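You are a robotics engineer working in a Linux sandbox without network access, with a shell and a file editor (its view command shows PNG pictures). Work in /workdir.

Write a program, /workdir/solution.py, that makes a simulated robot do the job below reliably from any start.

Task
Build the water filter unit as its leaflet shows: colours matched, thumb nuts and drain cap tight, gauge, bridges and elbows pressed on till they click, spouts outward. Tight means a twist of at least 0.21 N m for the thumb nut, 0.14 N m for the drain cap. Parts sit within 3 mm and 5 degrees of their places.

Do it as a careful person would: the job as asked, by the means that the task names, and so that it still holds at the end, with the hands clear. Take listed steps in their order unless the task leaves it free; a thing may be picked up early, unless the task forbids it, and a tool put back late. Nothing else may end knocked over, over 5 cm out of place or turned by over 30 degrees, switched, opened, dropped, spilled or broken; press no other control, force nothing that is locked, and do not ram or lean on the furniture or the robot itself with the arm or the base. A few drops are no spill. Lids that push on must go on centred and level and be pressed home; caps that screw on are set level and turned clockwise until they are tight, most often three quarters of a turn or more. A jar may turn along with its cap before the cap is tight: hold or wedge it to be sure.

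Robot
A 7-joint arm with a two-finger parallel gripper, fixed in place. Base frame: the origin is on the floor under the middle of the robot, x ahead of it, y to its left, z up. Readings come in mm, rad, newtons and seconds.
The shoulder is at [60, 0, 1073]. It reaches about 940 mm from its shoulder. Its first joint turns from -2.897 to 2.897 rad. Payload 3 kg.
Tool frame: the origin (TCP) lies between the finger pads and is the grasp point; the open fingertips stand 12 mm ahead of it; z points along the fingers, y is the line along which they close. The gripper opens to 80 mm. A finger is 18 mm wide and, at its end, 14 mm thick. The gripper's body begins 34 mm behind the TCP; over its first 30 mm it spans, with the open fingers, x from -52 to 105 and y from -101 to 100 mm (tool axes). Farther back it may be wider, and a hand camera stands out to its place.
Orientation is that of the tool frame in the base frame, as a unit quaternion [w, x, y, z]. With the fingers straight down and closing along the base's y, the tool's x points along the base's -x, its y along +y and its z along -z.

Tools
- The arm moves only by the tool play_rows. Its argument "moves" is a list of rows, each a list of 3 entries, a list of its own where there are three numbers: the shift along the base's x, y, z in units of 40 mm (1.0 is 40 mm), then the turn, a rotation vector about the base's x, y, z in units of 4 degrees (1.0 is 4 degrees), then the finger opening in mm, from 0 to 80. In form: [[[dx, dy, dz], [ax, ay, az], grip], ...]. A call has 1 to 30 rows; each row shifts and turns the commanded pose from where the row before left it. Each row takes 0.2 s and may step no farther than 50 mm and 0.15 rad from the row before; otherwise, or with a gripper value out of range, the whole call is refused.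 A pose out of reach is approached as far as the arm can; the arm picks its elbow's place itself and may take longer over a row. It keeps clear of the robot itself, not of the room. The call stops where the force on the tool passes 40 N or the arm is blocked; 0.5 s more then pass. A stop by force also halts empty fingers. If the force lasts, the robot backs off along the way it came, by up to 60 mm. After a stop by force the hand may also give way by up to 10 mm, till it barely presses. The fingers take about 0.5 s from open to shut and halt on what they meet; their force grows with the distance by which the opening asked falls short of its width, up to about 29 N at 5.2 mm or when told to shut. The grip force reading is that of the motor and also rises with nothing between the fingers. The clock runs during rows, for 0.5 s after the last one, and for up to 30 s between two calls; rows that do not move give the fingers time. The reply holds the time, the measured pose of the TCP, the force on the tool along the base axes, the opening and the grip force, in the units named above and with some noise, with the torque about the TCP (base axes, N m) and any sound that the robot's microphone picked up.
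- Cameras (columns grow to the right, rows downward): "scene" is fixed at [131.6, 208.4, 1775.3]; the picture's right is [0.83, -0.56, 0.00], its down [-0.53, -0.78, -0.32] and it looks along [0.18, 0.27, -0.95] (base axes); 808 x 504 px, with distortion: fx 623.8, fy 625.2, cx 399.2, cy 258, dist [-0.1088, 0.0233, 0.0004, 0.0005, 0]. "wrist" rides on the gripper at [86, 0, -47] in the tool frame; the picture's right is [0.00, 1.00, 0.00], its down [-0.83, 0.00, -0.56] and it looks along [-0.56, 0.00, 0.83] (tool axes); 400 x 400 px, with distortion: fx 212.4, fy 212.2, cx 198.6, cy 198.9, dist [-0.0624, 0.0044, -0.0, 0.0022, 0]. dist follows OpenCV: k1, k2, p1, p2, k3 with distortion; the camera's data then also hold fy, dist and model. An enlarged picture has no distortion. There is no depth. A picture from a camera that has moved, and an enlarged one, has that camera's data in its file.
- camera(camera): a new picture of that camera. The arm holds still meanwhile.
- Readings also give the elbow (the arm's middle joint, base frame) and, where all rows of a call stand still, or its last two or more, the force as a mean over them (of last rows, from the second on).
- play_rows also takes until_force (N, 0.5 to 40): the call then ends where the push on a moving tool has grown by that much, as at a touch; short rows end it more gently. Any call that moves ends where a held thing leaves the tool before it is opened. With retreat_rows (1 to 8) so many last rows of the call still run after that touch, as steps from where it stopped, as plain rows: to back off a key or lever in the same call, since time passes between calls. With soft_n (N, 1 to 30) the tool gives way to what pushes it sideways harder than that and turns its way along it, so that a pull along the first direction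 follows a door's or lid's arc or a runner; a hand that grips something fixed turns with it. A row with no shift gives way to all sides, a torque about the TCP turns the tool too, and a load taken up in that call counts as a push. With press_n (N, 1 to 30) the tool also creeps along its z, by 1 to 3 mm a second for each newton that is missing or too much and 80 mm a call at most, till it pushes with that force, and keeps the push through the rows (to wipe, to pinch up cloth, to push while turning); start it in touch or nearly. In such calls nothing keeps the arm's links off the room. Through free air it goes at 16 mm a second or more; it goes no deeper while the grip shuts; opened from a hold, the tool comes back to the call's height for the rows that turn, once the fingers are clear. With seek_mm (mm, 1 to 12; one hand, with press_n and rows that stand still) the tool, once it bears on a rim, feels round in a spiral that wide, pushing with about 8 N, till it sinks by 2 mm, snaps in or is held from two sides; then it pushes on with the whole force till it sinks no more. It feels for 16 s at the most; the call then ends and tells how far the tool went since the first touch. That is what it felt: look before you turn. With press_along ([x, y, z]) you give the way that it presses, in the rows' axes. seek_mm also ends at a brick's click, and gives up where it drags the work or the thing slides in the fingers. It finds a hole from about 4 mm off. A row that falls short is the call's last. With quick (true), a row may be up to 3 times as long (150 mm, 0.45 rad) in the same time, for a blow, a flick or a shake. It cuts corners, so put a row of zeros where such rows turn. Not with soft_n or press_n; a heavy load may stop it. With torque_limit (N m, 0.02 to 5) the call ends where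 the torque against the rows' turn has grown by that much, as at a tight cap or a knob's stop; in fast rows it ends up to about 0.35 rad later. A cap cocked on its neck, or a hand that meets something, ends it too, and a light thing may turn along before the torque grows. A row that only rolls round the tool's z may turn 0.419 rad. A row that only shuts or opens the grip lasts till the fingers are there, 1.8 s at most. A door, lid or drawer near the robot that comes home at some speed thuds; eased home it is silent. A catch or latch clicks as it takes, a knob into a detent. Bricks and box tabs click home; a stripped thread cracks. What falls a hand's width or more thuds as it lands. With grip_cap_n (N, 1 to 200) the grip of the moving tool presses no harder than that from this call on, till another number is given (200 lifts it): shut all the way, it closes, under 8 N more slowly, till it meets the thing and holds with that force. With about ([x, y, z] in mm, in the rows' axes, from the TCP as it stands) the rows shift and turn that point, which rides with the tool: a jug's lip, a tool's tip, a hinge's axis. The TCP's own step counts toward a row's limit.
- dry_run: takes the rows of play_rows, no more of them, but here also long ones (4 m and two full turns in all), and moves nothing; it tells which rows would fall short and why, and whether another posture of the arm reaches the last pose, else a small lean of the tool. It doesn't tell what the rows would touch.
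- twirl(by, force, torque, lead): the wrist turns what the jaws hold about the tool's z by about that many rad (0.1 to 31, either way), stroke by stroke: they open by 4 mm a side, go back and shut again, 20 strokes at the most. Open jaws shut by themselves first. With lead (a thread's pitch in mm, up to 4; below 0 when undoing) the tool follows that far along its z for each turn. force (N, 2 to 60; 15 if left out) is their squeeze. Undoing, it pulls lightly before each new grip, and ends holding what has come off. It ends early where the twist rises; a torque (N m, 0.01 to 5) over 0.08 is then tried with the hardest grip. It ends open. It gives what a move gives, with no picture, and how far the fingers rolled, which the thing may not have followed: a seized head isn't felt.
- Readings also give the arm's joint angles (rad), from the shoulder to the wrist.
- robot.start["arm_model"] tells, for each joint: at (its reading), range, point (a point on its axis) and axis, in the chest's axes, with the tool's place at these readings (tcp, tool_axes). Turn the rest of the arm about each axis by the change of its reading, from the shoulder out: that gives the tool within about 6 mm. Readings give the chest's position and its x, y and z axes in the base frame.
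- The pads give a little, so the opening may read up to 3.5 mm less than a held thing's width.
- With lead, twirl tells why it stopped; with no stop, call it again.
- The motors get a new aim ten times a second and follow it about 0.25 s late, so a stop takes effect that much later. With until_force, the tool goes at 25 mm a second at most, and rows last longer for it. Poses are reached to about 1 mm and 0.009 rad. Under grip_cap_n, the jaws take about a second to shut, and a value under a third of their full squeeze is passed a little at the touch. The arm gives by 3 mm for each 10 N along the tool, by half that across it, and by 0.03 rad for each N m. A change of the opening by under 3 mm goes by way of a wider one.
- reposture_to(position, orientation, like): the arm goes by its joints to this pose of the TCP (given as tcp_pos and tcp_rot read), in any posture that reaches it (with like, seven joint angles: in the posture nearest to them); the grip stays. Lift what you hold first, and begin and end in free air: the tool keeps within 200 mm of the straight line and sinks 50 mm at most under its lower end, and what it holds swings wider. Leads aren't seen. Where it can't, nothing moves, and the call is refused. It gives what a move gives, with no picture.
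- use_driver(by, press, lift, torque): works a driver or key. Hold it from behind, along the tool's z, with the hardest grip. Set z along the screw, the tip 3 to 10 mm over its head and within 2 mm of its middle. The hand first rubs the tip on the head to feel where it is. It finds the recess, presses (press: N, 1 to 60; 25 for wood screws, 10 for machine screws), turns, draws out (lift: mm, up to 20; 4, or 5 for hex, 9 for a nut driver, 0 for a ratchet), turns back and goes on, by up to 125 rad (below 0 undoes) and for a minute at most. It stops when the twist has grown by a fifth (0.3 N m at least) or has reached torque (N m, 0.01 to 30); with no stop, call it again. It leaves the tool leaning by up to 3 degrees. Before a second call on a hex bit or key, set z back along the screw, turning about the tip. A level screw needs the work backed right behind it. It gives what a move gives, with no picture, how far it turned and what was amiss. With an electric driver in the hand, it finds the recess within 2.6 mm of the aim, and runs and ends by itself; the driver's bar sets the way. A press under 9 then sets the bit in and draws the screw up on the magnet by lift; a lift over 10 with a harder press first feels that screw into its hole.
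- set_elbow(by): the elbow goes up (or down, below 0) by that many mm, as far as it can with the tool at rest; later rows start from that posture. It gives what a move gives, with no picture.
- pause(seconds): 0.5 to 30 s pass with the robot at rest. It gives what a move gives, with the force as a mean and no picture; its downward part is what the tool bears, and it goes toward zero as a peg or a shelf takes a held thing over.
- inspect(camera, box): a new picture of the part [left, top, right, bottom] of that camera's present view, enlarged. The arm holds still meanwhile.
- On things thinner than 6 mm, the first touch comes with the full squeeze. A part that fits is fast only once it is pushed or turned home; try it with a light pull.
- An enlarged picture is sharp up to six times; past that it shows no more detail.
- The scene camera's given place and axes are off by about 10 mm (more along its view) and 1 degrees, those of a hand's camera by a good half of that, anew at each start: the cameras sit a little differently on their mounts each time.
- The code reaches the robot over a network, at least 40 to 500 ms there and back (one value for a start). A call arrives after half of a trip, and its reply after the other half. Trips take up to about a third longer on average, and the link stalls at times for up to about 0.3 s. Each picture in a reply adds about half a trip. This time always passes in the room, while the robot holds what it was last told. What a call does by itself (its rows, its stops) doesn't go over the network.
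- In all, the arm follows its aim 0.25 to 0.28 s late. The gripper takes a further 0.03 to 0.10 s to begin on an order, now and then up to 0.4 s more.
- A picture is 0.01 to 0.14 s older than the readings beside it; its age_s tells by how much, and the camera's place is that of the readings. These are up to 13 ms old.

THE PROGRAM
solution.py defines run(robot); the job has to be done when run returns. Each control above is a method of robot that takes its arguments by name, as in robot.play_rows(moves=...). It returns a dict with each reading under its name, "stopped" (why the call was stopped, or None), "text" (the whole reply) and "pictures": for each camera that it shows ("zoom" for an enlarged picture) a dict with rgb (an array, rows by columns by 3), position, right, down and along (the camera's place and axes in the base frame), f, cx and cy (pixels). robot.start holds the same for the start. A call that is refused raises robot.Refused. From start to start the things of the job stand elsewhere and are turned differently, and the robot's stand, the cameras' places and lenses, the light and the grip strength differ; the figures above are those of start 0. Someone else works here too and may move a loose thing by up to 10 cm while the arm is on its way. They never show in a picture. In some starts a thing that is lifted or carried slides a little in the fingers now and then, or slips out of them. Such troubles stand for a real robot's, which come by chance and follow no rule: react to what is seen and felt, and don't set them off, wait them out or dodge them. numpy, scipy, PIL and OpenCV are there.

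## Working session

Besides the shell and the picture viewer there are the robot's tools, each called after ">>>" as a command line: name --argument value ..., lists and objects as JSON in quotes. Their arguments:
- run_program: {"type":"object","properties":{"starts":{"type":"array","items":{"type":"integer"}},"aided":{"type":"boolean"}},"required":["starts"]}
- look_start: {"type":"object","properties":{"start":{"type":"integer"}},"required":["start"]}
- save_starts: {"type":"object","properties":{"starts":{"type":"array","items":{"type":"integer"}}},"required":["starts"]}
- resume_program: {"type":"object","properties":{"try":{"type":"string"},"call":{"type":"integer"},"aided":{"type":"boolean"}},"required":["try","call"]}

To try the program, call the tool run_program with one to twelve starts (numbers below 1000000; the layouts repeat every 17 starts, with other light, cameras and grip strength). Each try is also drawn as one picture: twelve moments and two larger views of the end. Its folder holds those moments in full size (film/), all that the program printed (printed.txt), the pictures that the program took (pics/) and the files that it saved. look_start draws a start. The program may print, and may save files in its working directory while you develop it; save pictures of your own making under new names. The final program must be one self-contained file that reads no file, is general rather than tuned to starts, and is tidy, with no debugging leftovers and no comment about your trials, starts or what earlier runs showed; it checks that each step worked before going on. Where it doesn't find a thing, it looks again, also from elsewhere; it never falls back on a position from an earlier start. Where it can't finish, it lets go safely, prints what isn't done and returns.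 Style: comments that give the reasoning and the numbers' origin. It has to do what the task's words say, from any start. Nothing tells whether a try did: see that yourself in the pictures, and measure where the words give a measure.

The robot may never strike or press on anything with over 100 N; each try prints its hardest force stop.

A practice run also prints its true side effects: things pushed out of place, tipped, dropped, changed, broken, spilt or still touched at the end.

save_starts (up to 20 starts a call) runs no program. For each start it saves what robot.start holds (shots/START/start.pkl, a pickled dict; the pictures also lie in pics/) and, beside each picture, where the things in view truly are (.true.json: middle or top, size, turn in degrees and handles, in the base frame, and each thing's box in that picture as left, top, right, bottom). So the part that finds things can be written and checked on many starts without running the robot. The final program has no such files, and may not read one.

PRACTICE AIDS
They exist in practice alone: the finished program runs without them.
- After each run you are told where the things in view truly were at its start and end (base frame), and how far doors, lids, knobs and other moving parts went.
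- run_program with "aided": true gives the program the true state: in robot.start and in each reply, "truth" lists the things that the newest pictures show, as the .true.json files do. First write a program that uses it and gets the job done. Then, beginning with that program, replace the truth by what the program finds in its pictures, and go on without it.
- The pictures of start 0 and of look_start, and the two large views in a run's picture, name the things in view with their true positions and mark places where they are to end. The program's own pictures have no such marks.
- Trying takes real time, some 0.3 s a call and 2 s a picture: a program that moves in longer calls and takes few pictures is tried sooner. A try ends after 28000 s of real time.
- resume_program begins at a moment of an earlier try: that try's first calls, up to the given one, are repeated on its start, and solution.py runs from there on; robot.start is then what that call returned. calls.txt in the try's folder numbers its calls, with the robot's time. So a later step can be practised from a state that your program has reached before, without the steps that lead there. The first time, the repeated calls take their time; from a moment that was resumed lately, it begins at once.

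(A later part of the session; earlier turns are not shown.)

```bash
cd /workdir; sed -n 1,290p src/62_grips.py
```

```text
# ---------------------------------------------------------------- choosing grips

RELEASE = 9.0  # how much wider than a part the fingers open to let it go, or to take it in a tight place
AWKWARD = 1.3  # from this cost on, a part is better moved to an open place first
# What pushes a part comes down so far behind it, and skims the ground at this height.
RUN_UP, SKIM = 7.0, 3.0
RAKE_RADIUS = 22.0  # of a cartridge's foot
SPOT_YAWS = np.arange(0, 360, 20) * DEG


@dataclass(eq=False)
class Grip:
    """The tool's pose in a part's frame, the width between the pads and how insecure that is."""
    pose: Pose
    width: float
    cost: float


@dataclass
class Reach:
    """A pose of the tool, the arm's posture there and how awkward that is."""
    tool: Pose = None
    q: np.ndarray = None
    opening: float = 0
    cost: float = 0
    off: Pose = None  # how the tool stands off its grip; as the fingers shut, they sweep or swivel the part in


@dataclass
class Stroke:
    """A push on a thing with the foot of a cartridge in that grip or, with none, with the shut fingertips."""
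    thing: Thing = None
    moved: Pose = None
    way: np.ndarray = None  # how far the tool goes from its start
    grip: Grip = None
    start: Reach = None
    balls: np.ndarray = None  # the room that the arm, the cartridge and the thing pass through
    cost: float = np.inf


@dataclass
class Move:
    """A way to take a thing to its seat or, with no step, to a free place on the bench, maybe after a stroke."""
    thing: Thing
    grip: Grip = None
    pick: Reach = None
    place: Reach = None
    cost: float = np.inf
    step: Step = None
    stroke: Stroke = None

    def __bool__(self):
        return bool(self.cost < np.inf)

    @property
    def goal(self):
        return self.place.tool @ self.grip.pose.inv()


def cheapest(options):
    return min(options, key=lambda option: option.cost)


def by_cost(moves):
    """The possible ones of the moves, the best first."""
    return sorted(filter(None, moves), key=lambda move: move.cost)


def first(moves):
    return next(filter(None, moves), Move(None))


def distinct(items, key):
    """The first of the items for each value of the key."""
    firsts = {}
    for item in items:
        firsts.setdefault(key(item), item)
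    return list(firsts.values())


@lru_cache
def spins(period):
    """The turns about its axis after which a part looks the same."""
    return [Pose.flat(0, 0, 0, yaw) for yaw in np.arange(0, 2 * np.pi - 1e-6, period or 5 * DEG)]


def alike(thing, period):
    """The poses that differ from the thing's by a turn about its upright axis."""
    return [thing.pose @ spin for spin in spins(period)] if thing.stands else [thing.pose]


def slant(tool):
    return tool.R[2, 0].round(2)


def sole(lean):
    """How high the TCP is when the fingers' lowest corner is a good mm over the ground."""
    return FINGERTIP * np.cos(lean) + 9 * np.sin(abs(lean)) + 1.3


def touch(kind, grip, x=0):
    """The length of the line on which the pads bear; they span 18 mm in x and reach from -8 to 12 in z."""
    line = grip.inv()(grid(x, 0, np.arange(*kind.waist, 0.5)))
    return np.sum((np.abs(line[:, 0]) < 9) & (np.abs(line[:, 2] - 2) < 10)) / 2


@lru_cache
def standing_grips(kind, upright):
    """The ways to hold a standing part, the best first.

    The flat pads keep a part as it stood, so the hand may lean, which lengthens its reach.
    """
    options = []
    for lean, height, (yaw, x, width, floor), side, short in itertools.product(
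            np.array([0] if upright else [0, -10, 10, -20, 20, -30, 30, -40, 40, -50]) * DEG, kind.grips,
            [(0, 0, kind.width), *kind.spans], (0, np.pi) if kind.period > np.pi else (0,),
            (0,) if kind.period or upright else (0, 6)):
        pose = Pose((x - short * np.sign(lean), 0, max(height, floor + sole(lean))), hand_axes(yaw + side, lean))
        # An elbow's spout should be on the camera's side, where its yaw shows.
        hidden = kind in ELBOWS.values() and not yaw + side
        if touch(kind, pose, x) >= 4 and (lean or not short):
            unusual = 0.15 * (height > kind.grips[0]) + 0.05 * short + 0.4 * bool(yaw or x or hidden)
            frail = 0.2 * ramp(touch(kind, pose, x), 6, 4) + AWKWARD * bool(floor)
            options.append(Grip(pose, width, 0.6 * lean ** 2 + unusual + frail))
    return sorted(options, key=lambda grip: grip.cost)


@lru_cache
def lowest_hand(lean):
    """The tool's lowest pose at that lean over the level 0."""
    R = hand_axes(0, lean)
    return Pose(UP * max(sole(lean), 7 - np.min(HAND_BALLS[:, :3] @ R[2] - HAND_BALLS[:, 3])), R)


@lru_cache(32)
def fallen_grips(kind, pose):
    """The ways to hold a part as it lies, closing along one of its axes, the best first."""
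    corners, axis, options = pose(kind.corners), pose.R[:, 2], []
    if kind.period:
        lines = pose.R.T
    elif Thing(kind, pose).period:
        lines = [unit(np.cross(axis, UP)), axis]
    else:
        lines = [turn(yaw * UP)[0] for yaw in np.arange(0, 180, 30) * DEG]
    heights = {kind.grips[0], *np.linspace(*kind.waist, 3 + int(np.ptp(kind.waist) / 50))[1:-1]}
    # The hand can roll round a cartridge till the lower finger is a mm over the ground.
    ways = [(0, 0), (5, 0)] + [(0, -18 * DEG), (0, 18 * DEG)] * (kind in CARTRIDGES.values())
    for line, side, lean, height, (short, roll) in itertools.product(
            [line for line in lines if abs(line[2]) < 0.8], (-np.pi / 2, np.pi / 2),
            np.array([-50, -45, -40, -30, -15, 0, 10, 20, 25, 30]) * DEG, heights, ways):
        R, p = turn(roll * axis) @ hand_axes(heading(line) + side, lean), pose([0, 0, height])
        across = (corners - p) @ R[:, 1]
        p += R[:, 1] * (across.min() + across.max()) / 2 - short * R[:, 2]
        if roll:
            p += 8 * turn(roll * axis) @ UP
        else:
            p[2] = max(p[2], corners[:, 2].min() + lowest_hand(lean).p[2])
        grip = pose.inv() @ Pose(p, R)
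        # The palm begins 34 mm behind the TCP.
        if np.ptp(across) < 55 and touch(kind, grip) >= 4 and grip.inv()(kind.corners)[:, 2].min() > -31:
            cost = 0.2 * lean ** 2 + 0.02 * short + 2 * abs(roll) + abs(line[2]) + 0.3 * ramp(touch(kind, grip), 12, 4)
            options.append(Grip(grip, np.ptp(across), cost))
    return sorted(options, key=lambda grip: grip.cost)


@lru_cache(32)
def turnings(kind, pose, tilt):
    """The moves that bring a fallen part to rest at that tilt by leaning the hand, the best first.

    They end over the origin, with the part's top toward x. The bench lets the lean change by
    80 degrees or so; the part drops and tips the rest of the way by itself.
    """
    foot, moves = kind.corners[kind.corners[:, 2] < 1, 1].max(), []
    totter = 0.2 if tilt else 0.7 * np.arctan(2 * foot / kind.corners[:, 2].max())
    rests = [rest for rest in kind.rests if abs(rest.tilt - tilt) < 0.1]
    for grip, lean, rest in itertools.product(fallen_grips(kind, pose), np.arange(-65, 51, 5) * DEG, rests):
        turned = lowest_hand(lean) @ grip.pose.inv()
        miss = np.arccos(np.clip(turned.R[2] @ rest.R[2], -1, 1)) if kind.period else abs(turned.tilt - tilt)
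        if miss < (0.6 if tilt else totter):
            thing = Thing(kind, Pose.flat(0, 0, 0, -heading(turned.R[:, 2])) @ turned)
            drop = max(thing.bottom, 0)
            if drop < 20:
                tool = thing.pose.shifted(-np.append(thing.middle[:2], thing.bottom - drop)) @ grip.pose
                moves.append(Move(None, grip, None, Reach(tool), grip.cost + 0.8 * (miss / totter) ** 2 + 0.05 * drop))
    return by_cost(moves)


def rake_starts(thing, along, grip):
    """The tool's poses, and their costs, that have the foot of a cartridge in this grip just behind the thing."""
    behind = thing.middle - along * (np.max((thing.middle - thing.corners) @ along) + RAKE_RADIUS + RUN_UP)
    # A slanting cartridge reaches further, but the raised side of its foot would pass over a low part.
    for yaw, tilt in grid(np.arange(0, 360, 15), [0, -15, 15]) * DEG:
        R = turn(yaw * UP) @ turn([0, -tilt, 0])
        height = thing.bottom + SKIM + RAKE_RADIUS * np.sin(abs(tilt))
        if height - RAKE_RADIUS * R[:, 2] @ along < thing.top - 3.4:
            yield Pose(behind + R[:, 2] * (height - behind[2]) / R[2, 2], R) @ grip.pose, grip.cost + 0.2 * bool(tilt)


def tip_starts(thing, along, levels):
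    """The same for the shut fingertips, at these levels and with a flat side toward the thing."""
    for yaw, lean, level in grid(np.arange(4) * np.pi / 2, np.array([0, -20, 20, -40, 40]) * DEG, levels):
        R = hand_axes(heading(along) + yaw, lean)
        p = np.append((thing.middle - FINGERTIP * R[:, 2])[:2], level + sole(lean)) - np.outer(range(120), along)
        free = gaps(in_frames(finger_balls(0), p, R[None]), columns_of(thing.kind, thing.pose)) > RUN_UP
        yield Pose(p[free.argmax()], R), 0.6 * lean ** 2 + 0.3 * (level > levels[0])


class Planner:
    """Decides which part is moved next, and finds grips with room at both ends of its way."""

    def __init__(self, pilot):
        self.pilot, self.bench = pilot, pilot.bench
        self.checked, self.known = set(), {}
        self.reserved = []  # pairs of a thing that is being freed and balls for the room that this needs

    def balls(self, reach):
        return self.pilot.balls(reach.q[None], reach.opening)[0]

    def reach(self, poses, grip, opening, columns, span=0, off=Pose(), extra=0):
        """The least awkward way to hold a part so in one of these poses, with span more to either side.

        extra holds a cost to add for each pose.
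        """
        tools = [pose @ grip.pose @ off for pose in poses]
        q, cost = self.pilot.rate(tools, opening, columns)
        cost = extra + np.max([np.roll(cost, by) for by in range(-span, span + 1)], 0)
        i = cost.argmin()
        return Reach(tools[i], q[i], opening, cost[i], off)

    def recalled(self, work, columns, *question):
        """What work gives, worked out only once for as long as the situation stays the same."""
        key = (hash(columns.tobytes()), self.bench.furniture, len(self.pilot.spurned), *question)
            self.known[key] = work()

    def pick(self, thing, grip, columns, limit=np.inf):
        """Wide open fingers are safest; in tight places they open less, or come down off centre or askew."""
        best, ways = Reach(cost=np.inf), [(0, 2 * RELEASE, 0, 0), (0.15, RELEASE, 0, 0)]
        # Only squat parts slide without tipping; a lying one swivels, but takes up more of the opening.
        sweep = {HEAD: 8, GAUGE: 16, NUT: 20, CAP: 20, RING: 20}.get(thing.kind)
        for side in (-1, 1):
            if not thing.stands:
                ways += [(0.8, 18, 0, side * 15 * DEG), (1.4, 28, 0, side * 32 * DEG)]
            elif sweep:
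                ways += [(0.6, RELEASE + 2 * sweep, side * sweep, 0)]
        for cost, more, sweep, skew in sorted(ways):
            if cost < min(best.cost - 0.05, limit):
                off = Pose((0, sweep, 0), turn(skew * (thing.pose @ grip.pose).R[2]))
                reach = self.recalled(
                    lambda: self.reach(alike(thing, thing.kind.period), grip, grip.width + more, columns, off=off),
                    columns, thing.pose, grip, more, sweep, skew)
                best = cheapest([best, replace(reach, cost=reach.cost + cost)])
        return best

    def move(self, thing, goals, columns, step=None, limit=np.inf):
        """The best way to bring the thing to one of the goals, or with none, just to take it."""
        kind, best, screwed = thing.kind, Move(thing), bool(step and thing.kind.twist)
        for grip in standing_grips(kind, screwed or kind is HEAD) if thing.stands else fallen_grips(kind, thing.pose):
            spare = min(best.cost - 0.1, limit) - grip.cost
            if spare <= 0:
                break
            pick = self.pick(thing, grip, columns, spare)
            if pick.cost < spare:
                # Screwing takes strokes of 60 degrees at least.
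                place = self.reach(goals, grip, grip.width + RELEASE, columns, 6 * screwed) if goals else Reach()
                best = cheapest([best, Move(thing, grip, pick, place, grip.cost + pick.cost + place.cost, step)])
        return best

    def taking(self, thing, without=()):
        return self.move(thing, None, self.bench.columns([thing, *without]))

    def fitting(self, thing, step, columns, limit=np.inf):
        seated = Thing(step.kind, self.bench.base.pose @ step.seat)
        return self.move(thing, alike(seated, step.kind.period), columns, step, limit)

    def later(self, thing, steps, without=(), limit=np.inf):
        """The cost of fitting the thing once its turn has come and the unit has grown."""
        bench = self.bench
        if not thing.stands or thing.bottom > bench.level + 4:
            return np.inf
        turn_of = {step.kind: n for n, group in enumerate(steps) for step in group}
        n = turn_of[thing.kind]
        step = next(step for step in steps[n] if step.kind is thing.kind)
        gone = [other for other in bench.loose if turn_of[other.kind] < n]
        seated = [Thing(s.kind, bench.base.pose @ s.seat) for s in sum(steps[:n + 1], []) if s is not step]
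        return self.fitting(thing, step, bench.columns([thing, *gone, *without], seated), limit).cost

    def places(self, spacing):
        """Places on the bench within easy reach, as sets of one ball without a size."""
```

```bash
cd /workdir; sed -n 290,530p src/62_grips.py
```

```text
        """Places on the bench within easy reach, as sets of one ball without a size."""
        places = self.bench.base.pose(grid(np.arange(-450, 450, spacing), np.arange(-300, 300, spacing), 0))
        away = np.linalg.norm((places - self.pilot.chain.shoulder)[:, :2], axis=1)
        places = places[(away > 280) & (away < 760) & [self.bench.inset(place) > 0 for place in places]]
        return np.insert(places, 3, 0, 1)[:, None]

    def free_places(self, thing):
        """Places where the thing can stand, the roomiest first."""
        bench, balls = self.bench, self.places(15)
        places = balls[:, 0, :3]
        columns = bench.columns([thing], [Thing(HEAD, bench.base.pose @ Pose((0, ROW_Y, HEAD_SEAT)))])
        # The fingers need room from all things; the hand, thrice as wide, from tall ones and the unit to be.
        tall = columns[:, 6] > bench.level + (60 if thing.kind.grips[0] < 60 else 170)
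        room = np.min([gaps(balls, columns, 90), gaps(balls, columns[tall], 270) / 3 + 10,
                       bench.furniture.gaps(balls)], 0)
        while room.max() > 32:
            place = places[room.argmax()]
            room[np.linalg.norm(places - place, axis=1) < 45] = 0
            yield place

    def spares_reserved(self, thing, moved):
        return all(gaps(balls[None], columns_of(moved.kind, moved.pose)) > 25 for other, balls in self.reserved
                   if other is not thing and other in self.bench.things())

    def aside(self, thing, steps):
        """A move to a free place from which the thing will be easy to fit."""
        kind, best, taking = thing.kind, Move(thing), self.taking(thing)
        if kind is HEAD or not taking:
            return best
        if not thing.stands:
            return self.righting(thing)
        columns, period = self.bench.columns([thing]), min(kind.period, np.pi)
        options = (Thing(kind, Pose.flat(*place, yaw)) for place in self.free_places(thing)
                   for yaw in np.arange(0, period or 0.1, 30 * DEG) + self.bench.base.pose.yaw)
        options = (moved for moved in options if self.spares_reserved(thing, moved))
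        for moved in itertools.islice(options, 48 if period else 12):
            cost = self.later(moved, steps, [thing], AWKWARD - 0.2)
            if cost < AWKWARD - 0.2:
                move = self.move(thing, alike(moved, period), columns, limit=best.cost - cost)
                best = cheapest([best, replace(move, cost=move.cost + cost)])
                if best.cost < taking.cost + 0.6:
                    break
        return best

    def spots(self, columns):
        """Frames on the bench where a part may be let tumble, and a cost for what is near each, or for the edge."""
        balls = self.places(30)
        places = [(place, 0.4 * ramp(room, 55, 32) + 0.4 * ramp(self.bench.inset(place), 30, 0))
                  for place, room in zip(balls[:, 0, :3], self.pilot.room(balls, columns, 55)) if room > 32]
        return ([Pose.flat(*place, yaw) for place, _ in places for yaw in SPOT_YAWS],
                np.repeat([cost for _, cost in places], len(SPOT_YAWS)))

    def landings(self, moves, spots, extra, columns):
        """The turning moves, each ending at the spot that suits it best."""
        places = {}
        for move in moves:
            key = (move.place.tool.R.round(2) + 0).tobytes(), (move.place.tool.p.round() + 0).tobytes()
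            if key not in places:
                places[key] = self.reach([spot @ move.goal for spot in spots], move.grip, move.grip.width + RELEASE,
                                         columns, extra=extra)
            yield replace(move, place=places[key], cost=move.cost + places[key].cost)

    def outlook(self, kind, tilt, spots, columns):
        """For each spot, how awkward it would be to turn a part on that lay there at that tilt."""
        lying = Thing(kind, Pose(R=turn([0, 0, np.pi / 2]) @ turn([tilt, 0, 0])))
        lying.pose = lying.pose.shifted(-np.append(lying.middle[:2], lying.bottom))
        moves = distinct(turnings(kind, lying.pose, tilt - np.pi / 2),
                         lambda move: (slant(lying.pose @ move.grip.pose), slant(move.place.tool)))
        moves = distinct(by_cost(self.landings(moves, spots, 0, columns)), lambda move: slant(lying.pose @ move.grip.pose))
        costs = np.full(len(spots), np.inf)
        for move in moves:
            tools = [spot @ lying.pose @ move.grip.pose for spot in spots]
            costs = np.minimum(costs, move.cost / 2 + self.pilot.rate(tools, move.grip.width + 2 * RELEASE, columns)[1])
        costs[self.pilot.room(in_frames(lying.rim, *stacked(spots)), columns, 9) < 8] = np.inf
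        # It lands a little off, so the yaws next to the chosen one count as well.
        worst = ndimage.maximum_filter1d(costs.reshape(-1, len(SPOT_YAWS)), 3, mode="wrap").ravel()
        return (costs + np.minimum(worst, 3)) / 2

    def righting(self, thing, without=()):
        """A move that stands a fallen part on a free place, or lays it where the next one gets further."""
        kind, columns = thing.kind, self.bench.columns([thing, *without])
        spots, extra = self.spots(columns)
        for tilt in (0, np.pi / 2, np.pi) * bool(spots):
            moves = [replace(move, thing=thing, pick=pick, cost=move.cost + pick.cost)
                     for move in turnings(kind, thing.pose, tilt) for pick in [self.pick(thing, move.grip, columns)]]
            moves = distinct(by_cost(moves), lambda move: (move.place.tool.R.round(1) + 0).tobytes())[:12]
            outlook = self.outlook(kind, tilt, spots, columns) if moves and tilt else 0
            for move in by_cost(self.landings(moves, spots, extra + outlook, columns)):
                return move
        return Move(thing)

    def putting_down(self, thing, grip):
        """Where the part in the hand can be put: on the bench where it came from, or else on a free place."""
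        origin = np.append(thing.middle[:2], thing.bottom)
        for place in itertools.chain([origin] * int(origin[2] < self.bench.level + 4), self.free_places(thing)):
            poses = alike(Thing(thing.kind, thing.pose.shifted(place - origin)), min(thing.kind.period, np.pi))
            reach = self.reach(poses, grip, grip.width + RELEASE, self.bench.columns())
            if reach.cost < AWKWARD and all(np.linalg.norm(reach.tool.p - pose.p) > 25 for pose in self.pilot.spurned):
                return Move(thing, grip, reach, reach, reach.cost)
        raise Setback(f"no place to put the {thing.kind.name} down")

    def unblocking(self, thing, steps, attempt=None):
        """A move that clears away a loose part that hinders the attempt, which is mostly to take the thing."""
        def remoteness(other):
            return np.linalg.norm(other.pose.p - thing.pose.p) / (1 + other.kind.waist[1] / 60)

        attempt = attempt or self.taking
        blockers = sorted(self.movable(thing), key=remoteness)[:6]
        freed = attempt(thing, blockers)
        enough = min(attempt(thing).cost - 0.5, freed.cost + 0.5)
        if not freed.cost < enough:
            return Move(thing)
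        for blocker in blockers[::-1]:
            fewer = [other for other in blockers if other is not blocker]
            move = attempt(thing, fewer)
            if move.cost < enough:
                blockers, freed = fewer, move
        self.reserved += [(thing, self.balls(reach)) for reach in (freed.pick, freed.place) if reach.tool]
        return first(self.aside(blocker, steps) for blocker in blockers)

    def movable(self, but):
        """The loose parts that may be set aside; for the head, there is no other place."""
        return [thing for thing in self.bench.loose if thing is not but and thing.kind is not HEAD]

    def stroke(self, thing, moved, starts, way, columns, grip=None):
        """The least awkward of the starts from which the tool can go that way, to bring the thing to moved."""
        pilot, (tools, costs), shares = self.pilot, zip(*starts), np.linspace(0, 1, 5)
        width, rake = (grip.width, grid(0, 0, [5, 35, 65, 95, 120], RAKE_RADIUS)) if grip else (0, NO_LOAD)
        (p, R), (q, cost), best = stacked(tools), pilot.rate(tools, width, columns), Stroke()
        cost += costs + pilot.hand_strain(p, R, width, columns_of(thing.kind, thing.pose))
        for i in np.argsort(cost)[:6]:
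            if cost[i] < best.cost:
                places, axes = p[i] + np.outer(shares, way), np.tile(R[i], (len(shares), 1, 1))
                postures, reached = pilot.chain.solve(places, axes, q[i], drift=True)
                strains = pilot.hand_strain(places, axes, width, columns) + pilot.arm_strain(postures, columns)
                balls = pilot.balls(postures, width)
                if grip:
                    held = in_frames(in_frames(rake, *stacked([grip.pose.inv()]))[0], places, axes)
                    strains, balls = strains + strain(pilot.room(held, columns, 15), (3, 15)), np.hstack([balls, held])
                if reached.all():
                    best = cheapest([best, Stroke(thing, moved, way, grip, Reach(tools[i], q[i]), balls.reshape(-1, 4),
                                                  max(cost[i], costs[i] + strains.max()))])
        return best

    def strokes(self, thing, length, columns, grips):
        """The strokes of that length that would bring the thing to where it is easy to take, the best first."""
        options, yaws = [], np.arange(0, 360, 15) * DEG
        # A long part goes straight only along itself or across.
        if np.ptp(thing.rim, axis=0).max() > 80:
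            yaws = yaws[::6] + heading(thing.pose.R[:, 0 if thing.stands else 2])
        for along in turn(np.outer(yaws, UP))[..., 0]:
            moved, way = Thing(thing.kind, thing.pose.shifted(length * along)), (length + RUN_UP) * along
            # It may slide along what it lies against, but not into anything.
            track = np.linspace(thing.rim, moved.rim, 6)
            room = self.pilot.room(track, columns, 8)
            if self.bench.inset(moved.middle) < -12 or room.min() < room[0] - 1:
                continue
            # Where something low is behind the part, the fingertips push it near its top.
            starts = ([(rake_starts(thing, along, grip), grip) for grip in grips]
                      or [(tip_starts(thing, along, [thing.bottom + 1.5, thing.top - 6]), None)])
            stroke = cheapest(self.stroke(thing, moved.pose, poses, way, columns, grip) for poses, grip in starts)
            freed = stroke.cost < 2 * AWKWARD and self.move(moved, None, columns, limit=AWKWARD - 0.2)
            if freed:
                options.append(replace(stroke, cost=stroke.cost + freed.cost,
                                       balls=np.vstack([stroke.balls, *track, self.balls(freed.pick)])))
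        return sorted(options, key=lambda option: option.cost)

    def pushing(self, thing, steps):
        """A move toward pushing a part into the open; behind a post, a cartridge has to lengthen the fingers."""
        if thing in self.rakes():
            return Move(thing)
        fixed, pushers = self.bench.columns([thing, *self.movable(thing)]), [()]
        if self.rakes() and thing.kind is not HEAD:
            grips = standing_grips(CARTRIDGES["black"], False)
            pushers.append(tuple(grip for grip in grips if grip.cost < 0.33 and not grip.pose.p[0]))
        # A round foot sheds a round part sideways, by an angle that grows fivefold over 100 mm.
        return first(self.readying(stroke, steps) for grips in pushers for length in (75, 105, 45) for stroke in
                     self.recalled(lambda: self.strokes(thing, length, fixed, grips), fixed, thing.pose, length, grips))

    def toppling(self, thing, steps):
        """A move toward tipping the head from its side back onto its foot."""
        along = -unit(thing.pose.R[:, 2] * [1, 1, 0])
        moved = Thing(HEAD, Pose.flat(*(thing.pose.p + 21 * along)[:2], thing.bottom, thing.pose.yaw))
        # Pushed near its upper edge, it falls after 20 mm if it doesn't slide; the fingertips rise over its nipples.
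        stroke = self.stroke(thing, moved.pose, tip_starts(thing, along, [thing.top - 9]),
                             (RUN_UP + 33) * along + 11 * UP, self.bench.columns([thing]))
        if stroke.cost == np.inf or self.pilot.room(moved.rim[None], self.bench.columns(self.bench.loose), 9) < 2:
            return Move(thing)
        return self.readying(replace(stroke, balls=moved.rim), steps)

    def rakes(self):
        return [thing for thing in self.bench.loose if thing.kind in CARTRIDGES.values() and thing.stands]

    def readying(self, stroke, steps):
        """A move that clears a loose part out of the stroke's way or, if there is none, that makes the stroke."""
        in_way = [other for other in self.bench.loose
                  if other is not stroke.thing and gaps(stroke.balls[None], columns_of(other.kind, other.pose)) < 10]
        self.reserved.append((stroke.thing, stroke.balls))
        if any(other.kind is not HEAD for other in in_way):
            return first(remedy(other, steps) for remedy in (self.aside, self.unblocking) for other in in_way)
        if not stroke.grip:
            return Move(stroke.thing, None, stroke.start, None, stroke.cost, None, stroke)
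        return cheapest(Move(rake, stroke.grip, pick, pick, pick.cost, None, stroke) for rake in self.rakes()
                        for pick in [self.pick(rake, stroke.grip, self.bench.columns([rake]))])

    def making_room(self, things, steps):
        """A move that gets one of these things out of a place where it is, or will be, hard to take."""
        costs = {thing: self.later(thing, steps) for thing in things}
        hard = {thing: self.taking(thing).cost for thing in things if costs[thing] > AWKWARD}
        return first(itertools.chain(
            (self.toppling(thing, steps) for thing in hard if thing.kind is HEAD and not thing.stands),
            (self.aside(thing, steps) for thing in hard if hard[thing] < min(AWKWARD, costs[thing] - 0.5)),
            (self.unblocking(thing, steps) for thing in hard if hard[thing] >= AWKWARD),
            (self.pushing(thing, steps) for thing in hard if hard[thing] > AWKWARD + 0.3),
            (self.aside(thing, steps) for thing in hard if AWKWARD <= hard[thing] < costs[thing] - 0.5)))

    def next_move(self, steps):
        """steps holds what remains of the leaflet, in groups."""
        bench = self.bench
        # What the growing unit would shut in is first set down in the open.
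        move = self.making_room([thing for thing in bench.loose if thing not in self.checked], steps)
        if move:
            self.checked.clear()
            return move
        self.checked, self.reserved = {thing for thing in bench.loose if thing.stands}, []
        due = {step.kind: step for step in steps[0][::-1]}
        things = [thing for thing in bench.loose if thing.kind in due]
        moves = [self.fitting(thing, due[thing.kind], bench.columns([thing])) for thing in things if thing.stands]
        # Those at the back go first, as the unit walls them in.
        return first(itertools.chain(
            sorted(moves, key=lambda move: move.cost - 0.001 * bench.base.pose.inv()(move.thing.middle)[1]),
            (self.unblocking(thing, steps) for thing in things),
            (self.unblocking(thing, steps, self.righting) for thing in things if not thing.stands)))
```

```bash
cd /workdir; cat src/72_hands.py src/80_job.py
```

```text
# ---------------------------------------------------------------- handling the parts

class Hand:
    """Takes a part, keeps track of how it sits in the fingers, and sets it down."""

    def __init__(self, scout):
        self.scout, self.pilot = scout, scout.pilot
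        self.arm, self.eyes, self.bench = scout.arm, scout.eyes, scout.bench
        self.held = None    # a Thing, placed in the tool's frame
        self.origin = None  # the same part where it was taken from
        self.width = 0

    @property
    def load(self):
        """Balls round what is held."""
        corners = self.held.corners if self.held else np.zeros((0, 3))
        return np.append(corners, np.full((len(corners), 1), 2), 1)

    @property
    def carried(self):
        return Thing(self.held.kind, self.arm.pose @ self.held.pose)

    def holds(self):
        """Whether the fingers are shut on something; a ring's 7.8 mm may read as 4.3."""
        return self.arm.grip == 0 and self.arm.width > 3

    def check_holds(self):
        if not self.holds():
            raise Setback(f"the {self.held.kind.name} slipped out")

    def come_over(self, tool, q, height):
        """Comes to a pose that much higher than the tool's, or to one over all loose parts."""
        lowest = np.min(self.load[:, :3] @ tool.R[2], initial=-FINGERTIP)
        self.pilot.travel(tool, q, max(height, self.bench.level + OVERHEAD - tool.p[2] - lowest), self.load)

    def lower(self, goal, *settling):
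        """Goes down to the goal, feeling for anything in the way."""
        over = Pose((*goal.p[:2], self.arm.pose.p[2]), goal.R)
        if not (self.arm.follow([over, goal.raised(2)], 15, until_force=3.5) and self.arm.settle(goal, *settling)):
            raise Setback("something was in the way")

    def approach(self, thing, reach):
        """Brings the tool to the planned pose, which follows the part if a close look finds it a little off."""
        arm, hold = self.arm, thing.pose.inv() @ reach.tool
        # The fingers spread only where the plan has room for that.
        arm.fingers(min(arm.grip, reach.opening))
        self.come_over(reach.tool, reach.q, 50)
        arm.fingers(reach.opening)
        self.scout.review()
        # The last look is taken with the fingertips just over the part.
        self.lower(reach.tool.raised(max(thing.top - reach.tool.p[2] + 20, 5)), 1.5)
        self.scout.pinpoint(thing)
        self.lower(thing.pose @ hold, 0.8)

    def grasp(self, move):
        arm, thing, pick = self.arm, move.thing, move.pick
        # Of the poses in which the part looks the same, this is the one that the grip refers to.
        thing.pose = pick.tool @ (move.grip.pose @ pick.off).inv()
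        self.approach(thing, pick)
        arm.fingers(0)
        # The pads give by up to 3.5 mm; a fallen part may shift as they shut, or swivel only once it is lifted.
        low, high = (move.grip.width - 4.5, move.grip.width + 2) if thing.stands else (3, pick.opening - 6)
        if not low < arm.width < high:
            arm.fingers(pick.opening)
            raise Setback(f"the fingers missed the {thing.kind.name}")
        self.width = min(arm.width, move.grip.width + 2)

    def take(self, move):
        arm, thing = self.arm, move.thing
        self.grasp(move)
        arm.rest()
        # Shutting has centred the part between the pads, and squared it with them.
        grip = thing.pose @ move.grip.pose
        side = arm.pose.R[:, 1] * [1, 1, 0]
        twist = rotvec(arm.pose.R @ grip.R.T)[2]
        squared = Pose(grip.p + side * (side @ (arm.pose.p - grip.p)), turn(twist * UP) @ grip.R)
        self.origin = Thing(thing.kind, squared @ move.grip.pose.inv())
        self.bench.loose.remove(thing)
        self.held = Thing(thing.kind, arm.pose.inv() @ self.origin.pose)
        # A slow start lets the part settle in the pads. The heaviest weighs 2.2 N.
        if not (arm.rise(10, 5, until_force=9) and self.holds()):
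            raise Setback(f"the {thing.kind.name} didn't come up")

    def check_hold(self):
        """Follows a part that has slid in the pads: mostly downward, hardly across or round their axis."""
        self.check_holds()
        kind, held = self.held.kind, self.held.pose
        view = self.eyes.zoom(self.carried.corners, 12)
        down = unit(-view.tool.R[2] * [1, 0, 1])
        # A slide along the line of sight doesn't show.
        if abs(unit(self.held.middle - self.eyes.mount.p) @ down) > 0.85:
            return

        def slid(x):
            across = np.cross([0, 1, 0], down)
            return Pose(x[0] * across + x[1] * down, turn([0, x[2], 0])) @ held @ Pose.flat(0, 0, 0, x[3])

        # An elbow can turn in the pads, which shows if its spout is on the camera's side.
        prior = [0.5, 3, 0.02, 0.05 * (kind in ELBOWS.values() and held.R[0, 0] > 0.5)]
        x, share = max((fit([view], kind.solids, kind.paints, lambda x: view.tool @ slid(x), [0, start, 0, 0], prior,
                            (3, 1.5, 1, 0.8), self.bench.hiders()) for start in (0, 4, 8, 12, -4)),
                       key=lambda found: found[1] - 0.012 * abs(found[0][1]))
        # The picture tells a slide to about 2 mm and 3 or 4 degrees; the grasp itself is known better than that.
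        moved = share > 0.5 and (abs(x[1]) > 2.6 or abs(x[2]) > 3.5 * DEG)
        self.held.pose = slid(x * [moved, moved, moved, share > 0.6 and abs(x[3]) > 4.5 * DEG])

    def open(self):
        self.arm.fingers(self.width + RELEASE + 1.5)

    def let_go(self):
        """Opens and rises clear of the part; gives it as it was let go."""
        thing, self.held = self.carried, None
        self.open()
        self.arm.rise(max(thing.top - self.arm.pose.p[2] + 22, 5), 8)
        return thing

    def touch_down(self):
        """Lowers the held part, feeling for the bench or whatever else is under it, and lets go."""
        self.arm.rise(min(self.bench.level + 14 - self.carried.bottom, 0), 5, until_force=2)
        if not self.arm.state["stopped"]:
            hand = in_frames(HAND_BALLS, *stacked([self.arm.pose]))[0]
            room = np.min(hand[:, 2] - hand[:, 3]) - self.bench.level
            self.arm.rise(-min(22, room - 6), 1, until_force=2)
        return self.let_go()

    def set_down(self, move):
        """Puts the held part on the bench."""
        self.come_over(move.place.tool, move.place.q, 30)
        self.scout.review(self.carried.hiders)
        self.check_hold()
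        # An unseen slide may have let the part down by 12 mm.
        tool = move.goal @ self.held.pose.inv() if move.thing.stands else move.place.tool
        self.lower(tool.raised(14), 1.5)
        thing = self.touch_down().settled(np.array([self.bench.level]))
        (self.bench.loose if move.thing.stands else self.scout.unsure).append(thing)

    def back_off(self):
        """Draws back from whatever went wrong. What is stuck is left there, what is gone will be looked for."""
        arm, unsure = self.arm, self.scout.unsure
        # Under 10 N, even a weak grip doesn't slide off.
        free = arm.rise(35, 4, until_force=9)
        if self.held and not self.holds():
            # A drop is noticed late, so the part may lie anywhere along its way.
            way = (arm.pose.p - self.origin.middle) * [1, 1, 0]
            unsure += [Thing(self.held.kind, self.origin.pose.shifted(share * way)) for share in (0, 1, 0.5)]
            self.held = None
        elif self.held and not free:
            unsure.append(self.let_go())

    def rake(self, stroke):
        """Pushes a part along the bench with the foot of the held cartridge."""
        arm, foot = self.arm, stroke.start.tool @ stroke.grip.pose.inv()
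        self.come_over(stroke.start.tool, stroke.start.q, 50)
        self.scout.review(self.carried.hiders)
        self.check_hold()
        self.lower(foot.raised(12) @ self.held.pose.inv(), 1.5)
        # The cartridge may have slid in the pads, so the bench is felt for.
        arm.rise(-13 - SKIM, 1, until_force=2)
        arm.rise(SKIM + 0.5, 2)
        self.shove(stroke, 5, 5)

    def shove(self, stroke, step, force):
        arm, thing = self.arm, stroke.thing
        self.scout.lose(thing)
        if not arm.follow([arm.pose.shifted(stroke.way)], step, until_force=force):
            raise Setback(f"the {thing.kind.name} wouldn't move")
        thing.pose = stroke.moved
        arm.follow([arm.pose.shifted(-RUN_UP * unit(stroke.way * [1, 1, 0]))], 5)

    def nudge(self, stroke):
        """Pushes a part along, or tips it over, with the shut fingertips."""
        arm, thing = self.arm, stroke.thing
        self.approach(thing, stroke.start)
        self.shove(stroke, 3, 8)
        arm.rise(30)


class Fitter:
    """Puts the held part on its seat and makes it fast."""

    def __init__(self, hand):
        self.hand, self.scout, self.pilot = hand, hand.scout, hand.pilot
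        self.arm, self.eyes, self.bench = hand.arm, hand.eyes, hand.bench
        self.flaws = []  # what is on its seat, but not as it should be

    def aim(self, step, seat):
        """The seat as a close look at what carries it shows it."""
        bench = self.bench
        host = next(thing for thing in bench.things() if thing.kind is step.host)
        mouth = seat.p + (bench.level + step.mouth - seat.p[2]) * UP
        view = self.eyes.zoom(mouth, 50)

        def shift(x):
            return Pose.about(mouth, x[2] * UP).shifted([x[0], x[1], 0])

        x, share = fit([view], host.kind.solids, host.kind.paints, lambda x: shift(x) @ host.pose, np.zeros(3),
                       [1.5, 1.5, 0.003], (3, 1.5, 0.8, 0.6), bench.hiders([host]) + self.hand.carried.hiders)
        if share < 0.33 or np.linalg.norm(x[:2]) > 4:
            raise Setback(f"the {step.kind.name}'s seat isn't where it was")
        return shift(x) @ seat if share > 0.55 else seat

    def fit(self, move):
        hand, step, seat, q = self.hand, move.step, move.goal, move.place.q
        kind, depth = step.kind, step.mouth - step.seat.p[2]
        if kind.twist:
            start, stroke = self.pilot.widest_roll(move.place.tool, q, move.place.opening, max(move.place.cost, 0.5))
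            seat, q = seat @ Pose.flat(0, 0, 0, -start), q + start * np.eye(7)[6]
        hand.come_over(seat @ hand.held.pose.inv(), q, depth + 30)
        hand.lower(seat.raised(depth + 28) @ hand.held.pose.inv(), 1.5)
        hand.check_hold()
        if kind is not HEAD:
            seat = self.aim(step, seat)
        holes = hand.held.pose(grid({HEAD: POST_XS, BRIDGE: (-16, 16)}.get(kind, 0), 0, 0))
        hand.lower(seat.raised(depth + 3) @ hand.held.pose.inv(), 0.6, holes)
        clicks = self.arm.clicks
        self.enter(kind, seat, depth)
        if kind.twist:
            self.screw(kind, seat, q, stroke)
        elif step.clicks:
            self.snap(kind, seat, clicks)
        else:
            self.push(kind, seat)
        tool, thing = self.arm.pose, Thing(kind, seat)
        hand.let_go()
        if kind in ELBOWS.values():
            self.align(thing, tool)
        self.bench.fitted.append(thing)
        if not (kind.twist or step.clicks):
            self.verify(thing)

    def short(self, seat):
        return self.hand.carried.pose.p[2] - seat.p[2]

    def stuck(self, seat, height):
        """Whether the part is more than that over its seat, even if it has slid in the pads."""
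        if self.short(seat) > height:
            self.hand.check_hold()
        return self.short(seat) > height

    def press(self, force, rows, **how):
        self.arm.stand(rows, press_n=force, press_along=[0, 0, -1], **how)
        self.hand.check_holds()

    def enter(self, kind, seat, depth):
        """Gets the part's hole over its peg, or its foot into its socket."""
        # A light press goes by about 2 mm a row; a hard one would go faster, and land with a knock.
        self.press(4, 5 + int(np.clip(self.short(seat) / 1.7, 0, 25)))
        for _ in range(2):
            if self.short(seat) > depth - 3.5:
                self.press(6 if kind.twist else 9, 10, seek_mm=4)
        if self.stuck(seat, depth - 3):
            raise Setback(f"the {kind.name} didn't find its seat")

    def push(self, kind, seat):
        for force in (7, 7, 10, 13, 16):
            self.press(force, 7)
            if self.short(seat) < 1.5:
                return
        if self.stuck(seat, 5):
            raise Setback(f"the {kind.name} stuck {self.short(seat):.0f} mm over its seat")

    def resists(self):
        """Whether the part stays put under a light pull."""
        self.press(1, 5)
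        return not self.arm.rise(4, 0.5, until_force=5) and self.hand.holds()

    def snap(self, kind, seat, clicks):
        """A firm push follows the click, and grows while there is none."""
        for force in (9, 13, 18, 18):
            self.press(force, 7)
            if self.arm.clicks > clicks:
                return
            # The push also bends the arm sideways, by 0.15 mm a newton, which cants the part.
            self.arm.play([(np.array(self.arm.state["force"]) * [0.2, 0.2, 0], np.zeros(3))])
        # The microphone may have missed it.
        if self.stuck(seat, 2) or not self.resists():
            raise Setback(f"the {kind.name} didn't click")

    def verify(self, thing):
        """Parts that neither click nor get tight are seen to sit on their seats, if need be from another side."""
        for yaw in (None, 0, 70, -70):
            if yaw is None or self.scout.look_down_on(thing.middle, 290, [yaw], (0, -10)):
                x, share = fit([self.eyes.zoom(thing.corners, 12)], thing.kind.solids, thing.kind.paints,
                               thing.pose.shifted, np.zeros(3), [0.7, 0.7, 5], (4, 2, 1, 0.8),
                               self.bench.hiders([thing]))
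                if share > 0.42 and x[2] < 3:
                    return
        self.bench.fitted.remove(thing)
        self.scout.unsure.append(thing)
        raise Setback(f"the {thing.kind.name} doesn't sit on its seat")

    def align(self, thing, tool):
        """An elbow whose spout is seen to be askew is taken again, turned, which pops it loose, and pressed anew."""
        arm, hand, seat = self.arm, self.hand, thing.pose
        for _ in range(3):
            x, share = fit([self.eyes.zoom(thing.corners, 12)], thing.kind.solids, thing.kind.paints,
                           lambda x: seat @ Pose.flat(*x), np.zeros(4), [1, 1, 1, 0.3], (5, 3, 1.5, 0.8),
                           self.bench.hiders())
            # Of the 5 degrees allowed, 1.5 are left for the picture's error.
            if share < 0.6 or abs(x[3]) < 3.5 * DEG:
                return
            hand.lower(tool, 0.8)
            arm.fingers(0)
            hand.held = Thing(thing.kind, arm.pose.inv() @ seat @ Pose.flat(0, 0, 0, x[3]))
            # The pads yield by some degrees before it comes loose, so it is turned too far and back.
            self.roll(seat.p, x[3] + np.sign(x[3]) * 8 * DEG, 2 * DEG)
            self.roll(seat.p, -np.sign(x[3]) * 8 * DEG, 2 * DEG)
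            self.snap(thing.kind, seat, arm.clicks)
            hand.let_go()
        self.flaws.append(f"the {thing.kind.name} may point askew")

    def roll(self, axis, angle, pace, **how):
        """Turns the hand clockwise about the upright through axis, by pace rad a row."""
        tool, rows = self.arm.pose, int(abs(angle) / pace) + 1
        return self.arm.follow([Pose.about(axis, -angle * (i + 1) / rows * UP) @ tool for i in range(rows)], **how)

    def screw(self, kind, seat, q, stroke):
        arm, hand, twists = self.arm, self.hand, []
        regrip = Pose(seat.p + (kind.grips[0] + 1) * UP, (seat @ hand.held.pose.inv()).R)

        def turned():
            # The last joint does most of the roll, so it tells which turn the hand is in.
            rolled = arm.q[6] - q[6]
            return rolled + wrap(rotvec(regrip.R @ arm.pose.R.T)[2] - rolled)

        # A nut takes six turns, the cap three.
        for _ in range(int(20 * np.pi / stroke) + 3):
            free = self.roll(seat.p, stroke - turned(), 0.13, press_n=2, torque_limit=0.1)
            if not free and self.tighten(kind, seat, stroke - turned(), twists):
                return
            hand.open()
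            self.roll(seat.p, -turned(), 0.13)
            arm.settle(regrip, 1)
            arm.fingers(0)
            hand.check_holds()
        if not self.resists():
            raise Setback(f"the {kind.name} didn't take its thread")
        self.flaws.append(f"a {kind.name} didn't get tight")

    def tighten(self, kind, seat, room, twists):
        """Turns on in small steps till the twist is well over the one asked for; twists gathers the excess."""
        for _ in range(int(min(room, 60 * DEG) / (2.5 * DEG))):
            self.roll(seat.p, 2.5 * DEG, 1.3 * DEG)
            twists.append(self.arm.state["torque"][2] - kind.twist)
            # Readings scatter by 0.03 N m; from about 0.4 N m on, the base turns along.
            if twists[-1] > 0.16 or np.sum(np.greater(twists, 0.08)) > 1:
                return True
        # A weak grip skips over the flutes before that.
        return len(twists) >= 24 and np.percentile(twists[-24:], 75) > 0.03
# ---------------------------------------------------------------- the job

# How much may go by without a part being fitted: a move counts 1, a setback 4, a dead end 14.
PATIENCE = 45


class Job:
    def __init__(self, robot):
        self.arm = Arm(robot)
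        self.bench = Bench(self.arm.chain.shoulder)
        self.pilot = Pilot(self.arm, self.bench)
        self.scout, self.planner = Scout(Eyes(robot, self.arm), self.pilot), Planner(self.pilot)
        self.hand = Hand(self.scout)
        self.fitter = Fitter(self.hand)
        self.steps, self.patience = None, PATIENCE

    def prepare(self):
        self.scout.locate_base()
        self.scout.calibrate()
        self.steps = leaflet(self.scout.socket_colours(self.scout.survey()))
        self.scout.look_again()

    def advance(self):
        self.patience -= 1
        move = self.planner.next_move(self.steps)
        if not move:
            self.patience -= 9
            self.scout.look_again(all_over=True)
            raise Setback("no way to go on")
        self.carry_out(move)
        if self.scout.unsure:
            self.scout.look_again()

    def carry_out(self, move):
        hand, reach = self.hand, move.pick
        try:
            if not move.grip:
                return hand.nudge(move.stroke)
            if not hand.held:
                hand.take(move)
            if move.stroke:
                reach = move.stroke.start
                hand.rake(move.stroke)
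            reach = move.place
            if not move.step:
                return hand.set_down(move)
            self.fitter.fit(move)
        except Setback:
            self.pilot.spurned.append(reach.tool)
            self.scout.unsure.append(move.thing)
            raise
        self.patience = PATIENCE
        self.steps[0].remove(move.step)
        group_done = not self.steps[0]
        self.steps = [group for group in self.steps if group]
        # Tightening may turn the base.
        if group_done or move.step.kind.twist:
            self.scout.check_base()

    def recover(self):
        """Empties the hand and looks at what has become of things."""
        hand = self.hand
        self.planner.checked.clear()
        hand.back_off()
        if hand.held:
            move = self.planner.putting_down(hand.origin, Grip(hand.held.pose.inv(), hand.width, 0))
            self.carry_out(move)
            # How it was seen may have been at fault, so it is looked at afresh.
            if move.thing.stands:
                self.scout.lose(self.bench.loose[-1])
        if self.steps is not None:
            self.scout.check_base()
            self.scout.look_again()

    def work(self):
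        shaken = False
        while self.steps != [] and self.patience > 0:
            try:
                if shaken:
                    self.recover()
                shaken = False
                self.advance() if self.steps else self.prepare()
            except Setback as setback:
                print("Setback:", setback)
                self.patience, shaken = self.patience - 4, True

    def leave(self):
        """Lets go of what is still held, lifts the hand clear and tells what isn't done."""
        self.hand.back_off()
        if self.hand.held:
            self.hand.touch_down()
        self.arm.rise(max(self.bench.level + 300 - self.arm.pose.p[2], 0))
        left = ["all of it"] if self.steps is None else [step.kind.name for group in self.steps for step in group]
        left += self.fitter.flaws
        print("Not done: " + ", ".join(left) if left else "Done: the filter unit is built.")


def run(robot):
    job = Job(robot)
    job.work()
    job.leave()
```

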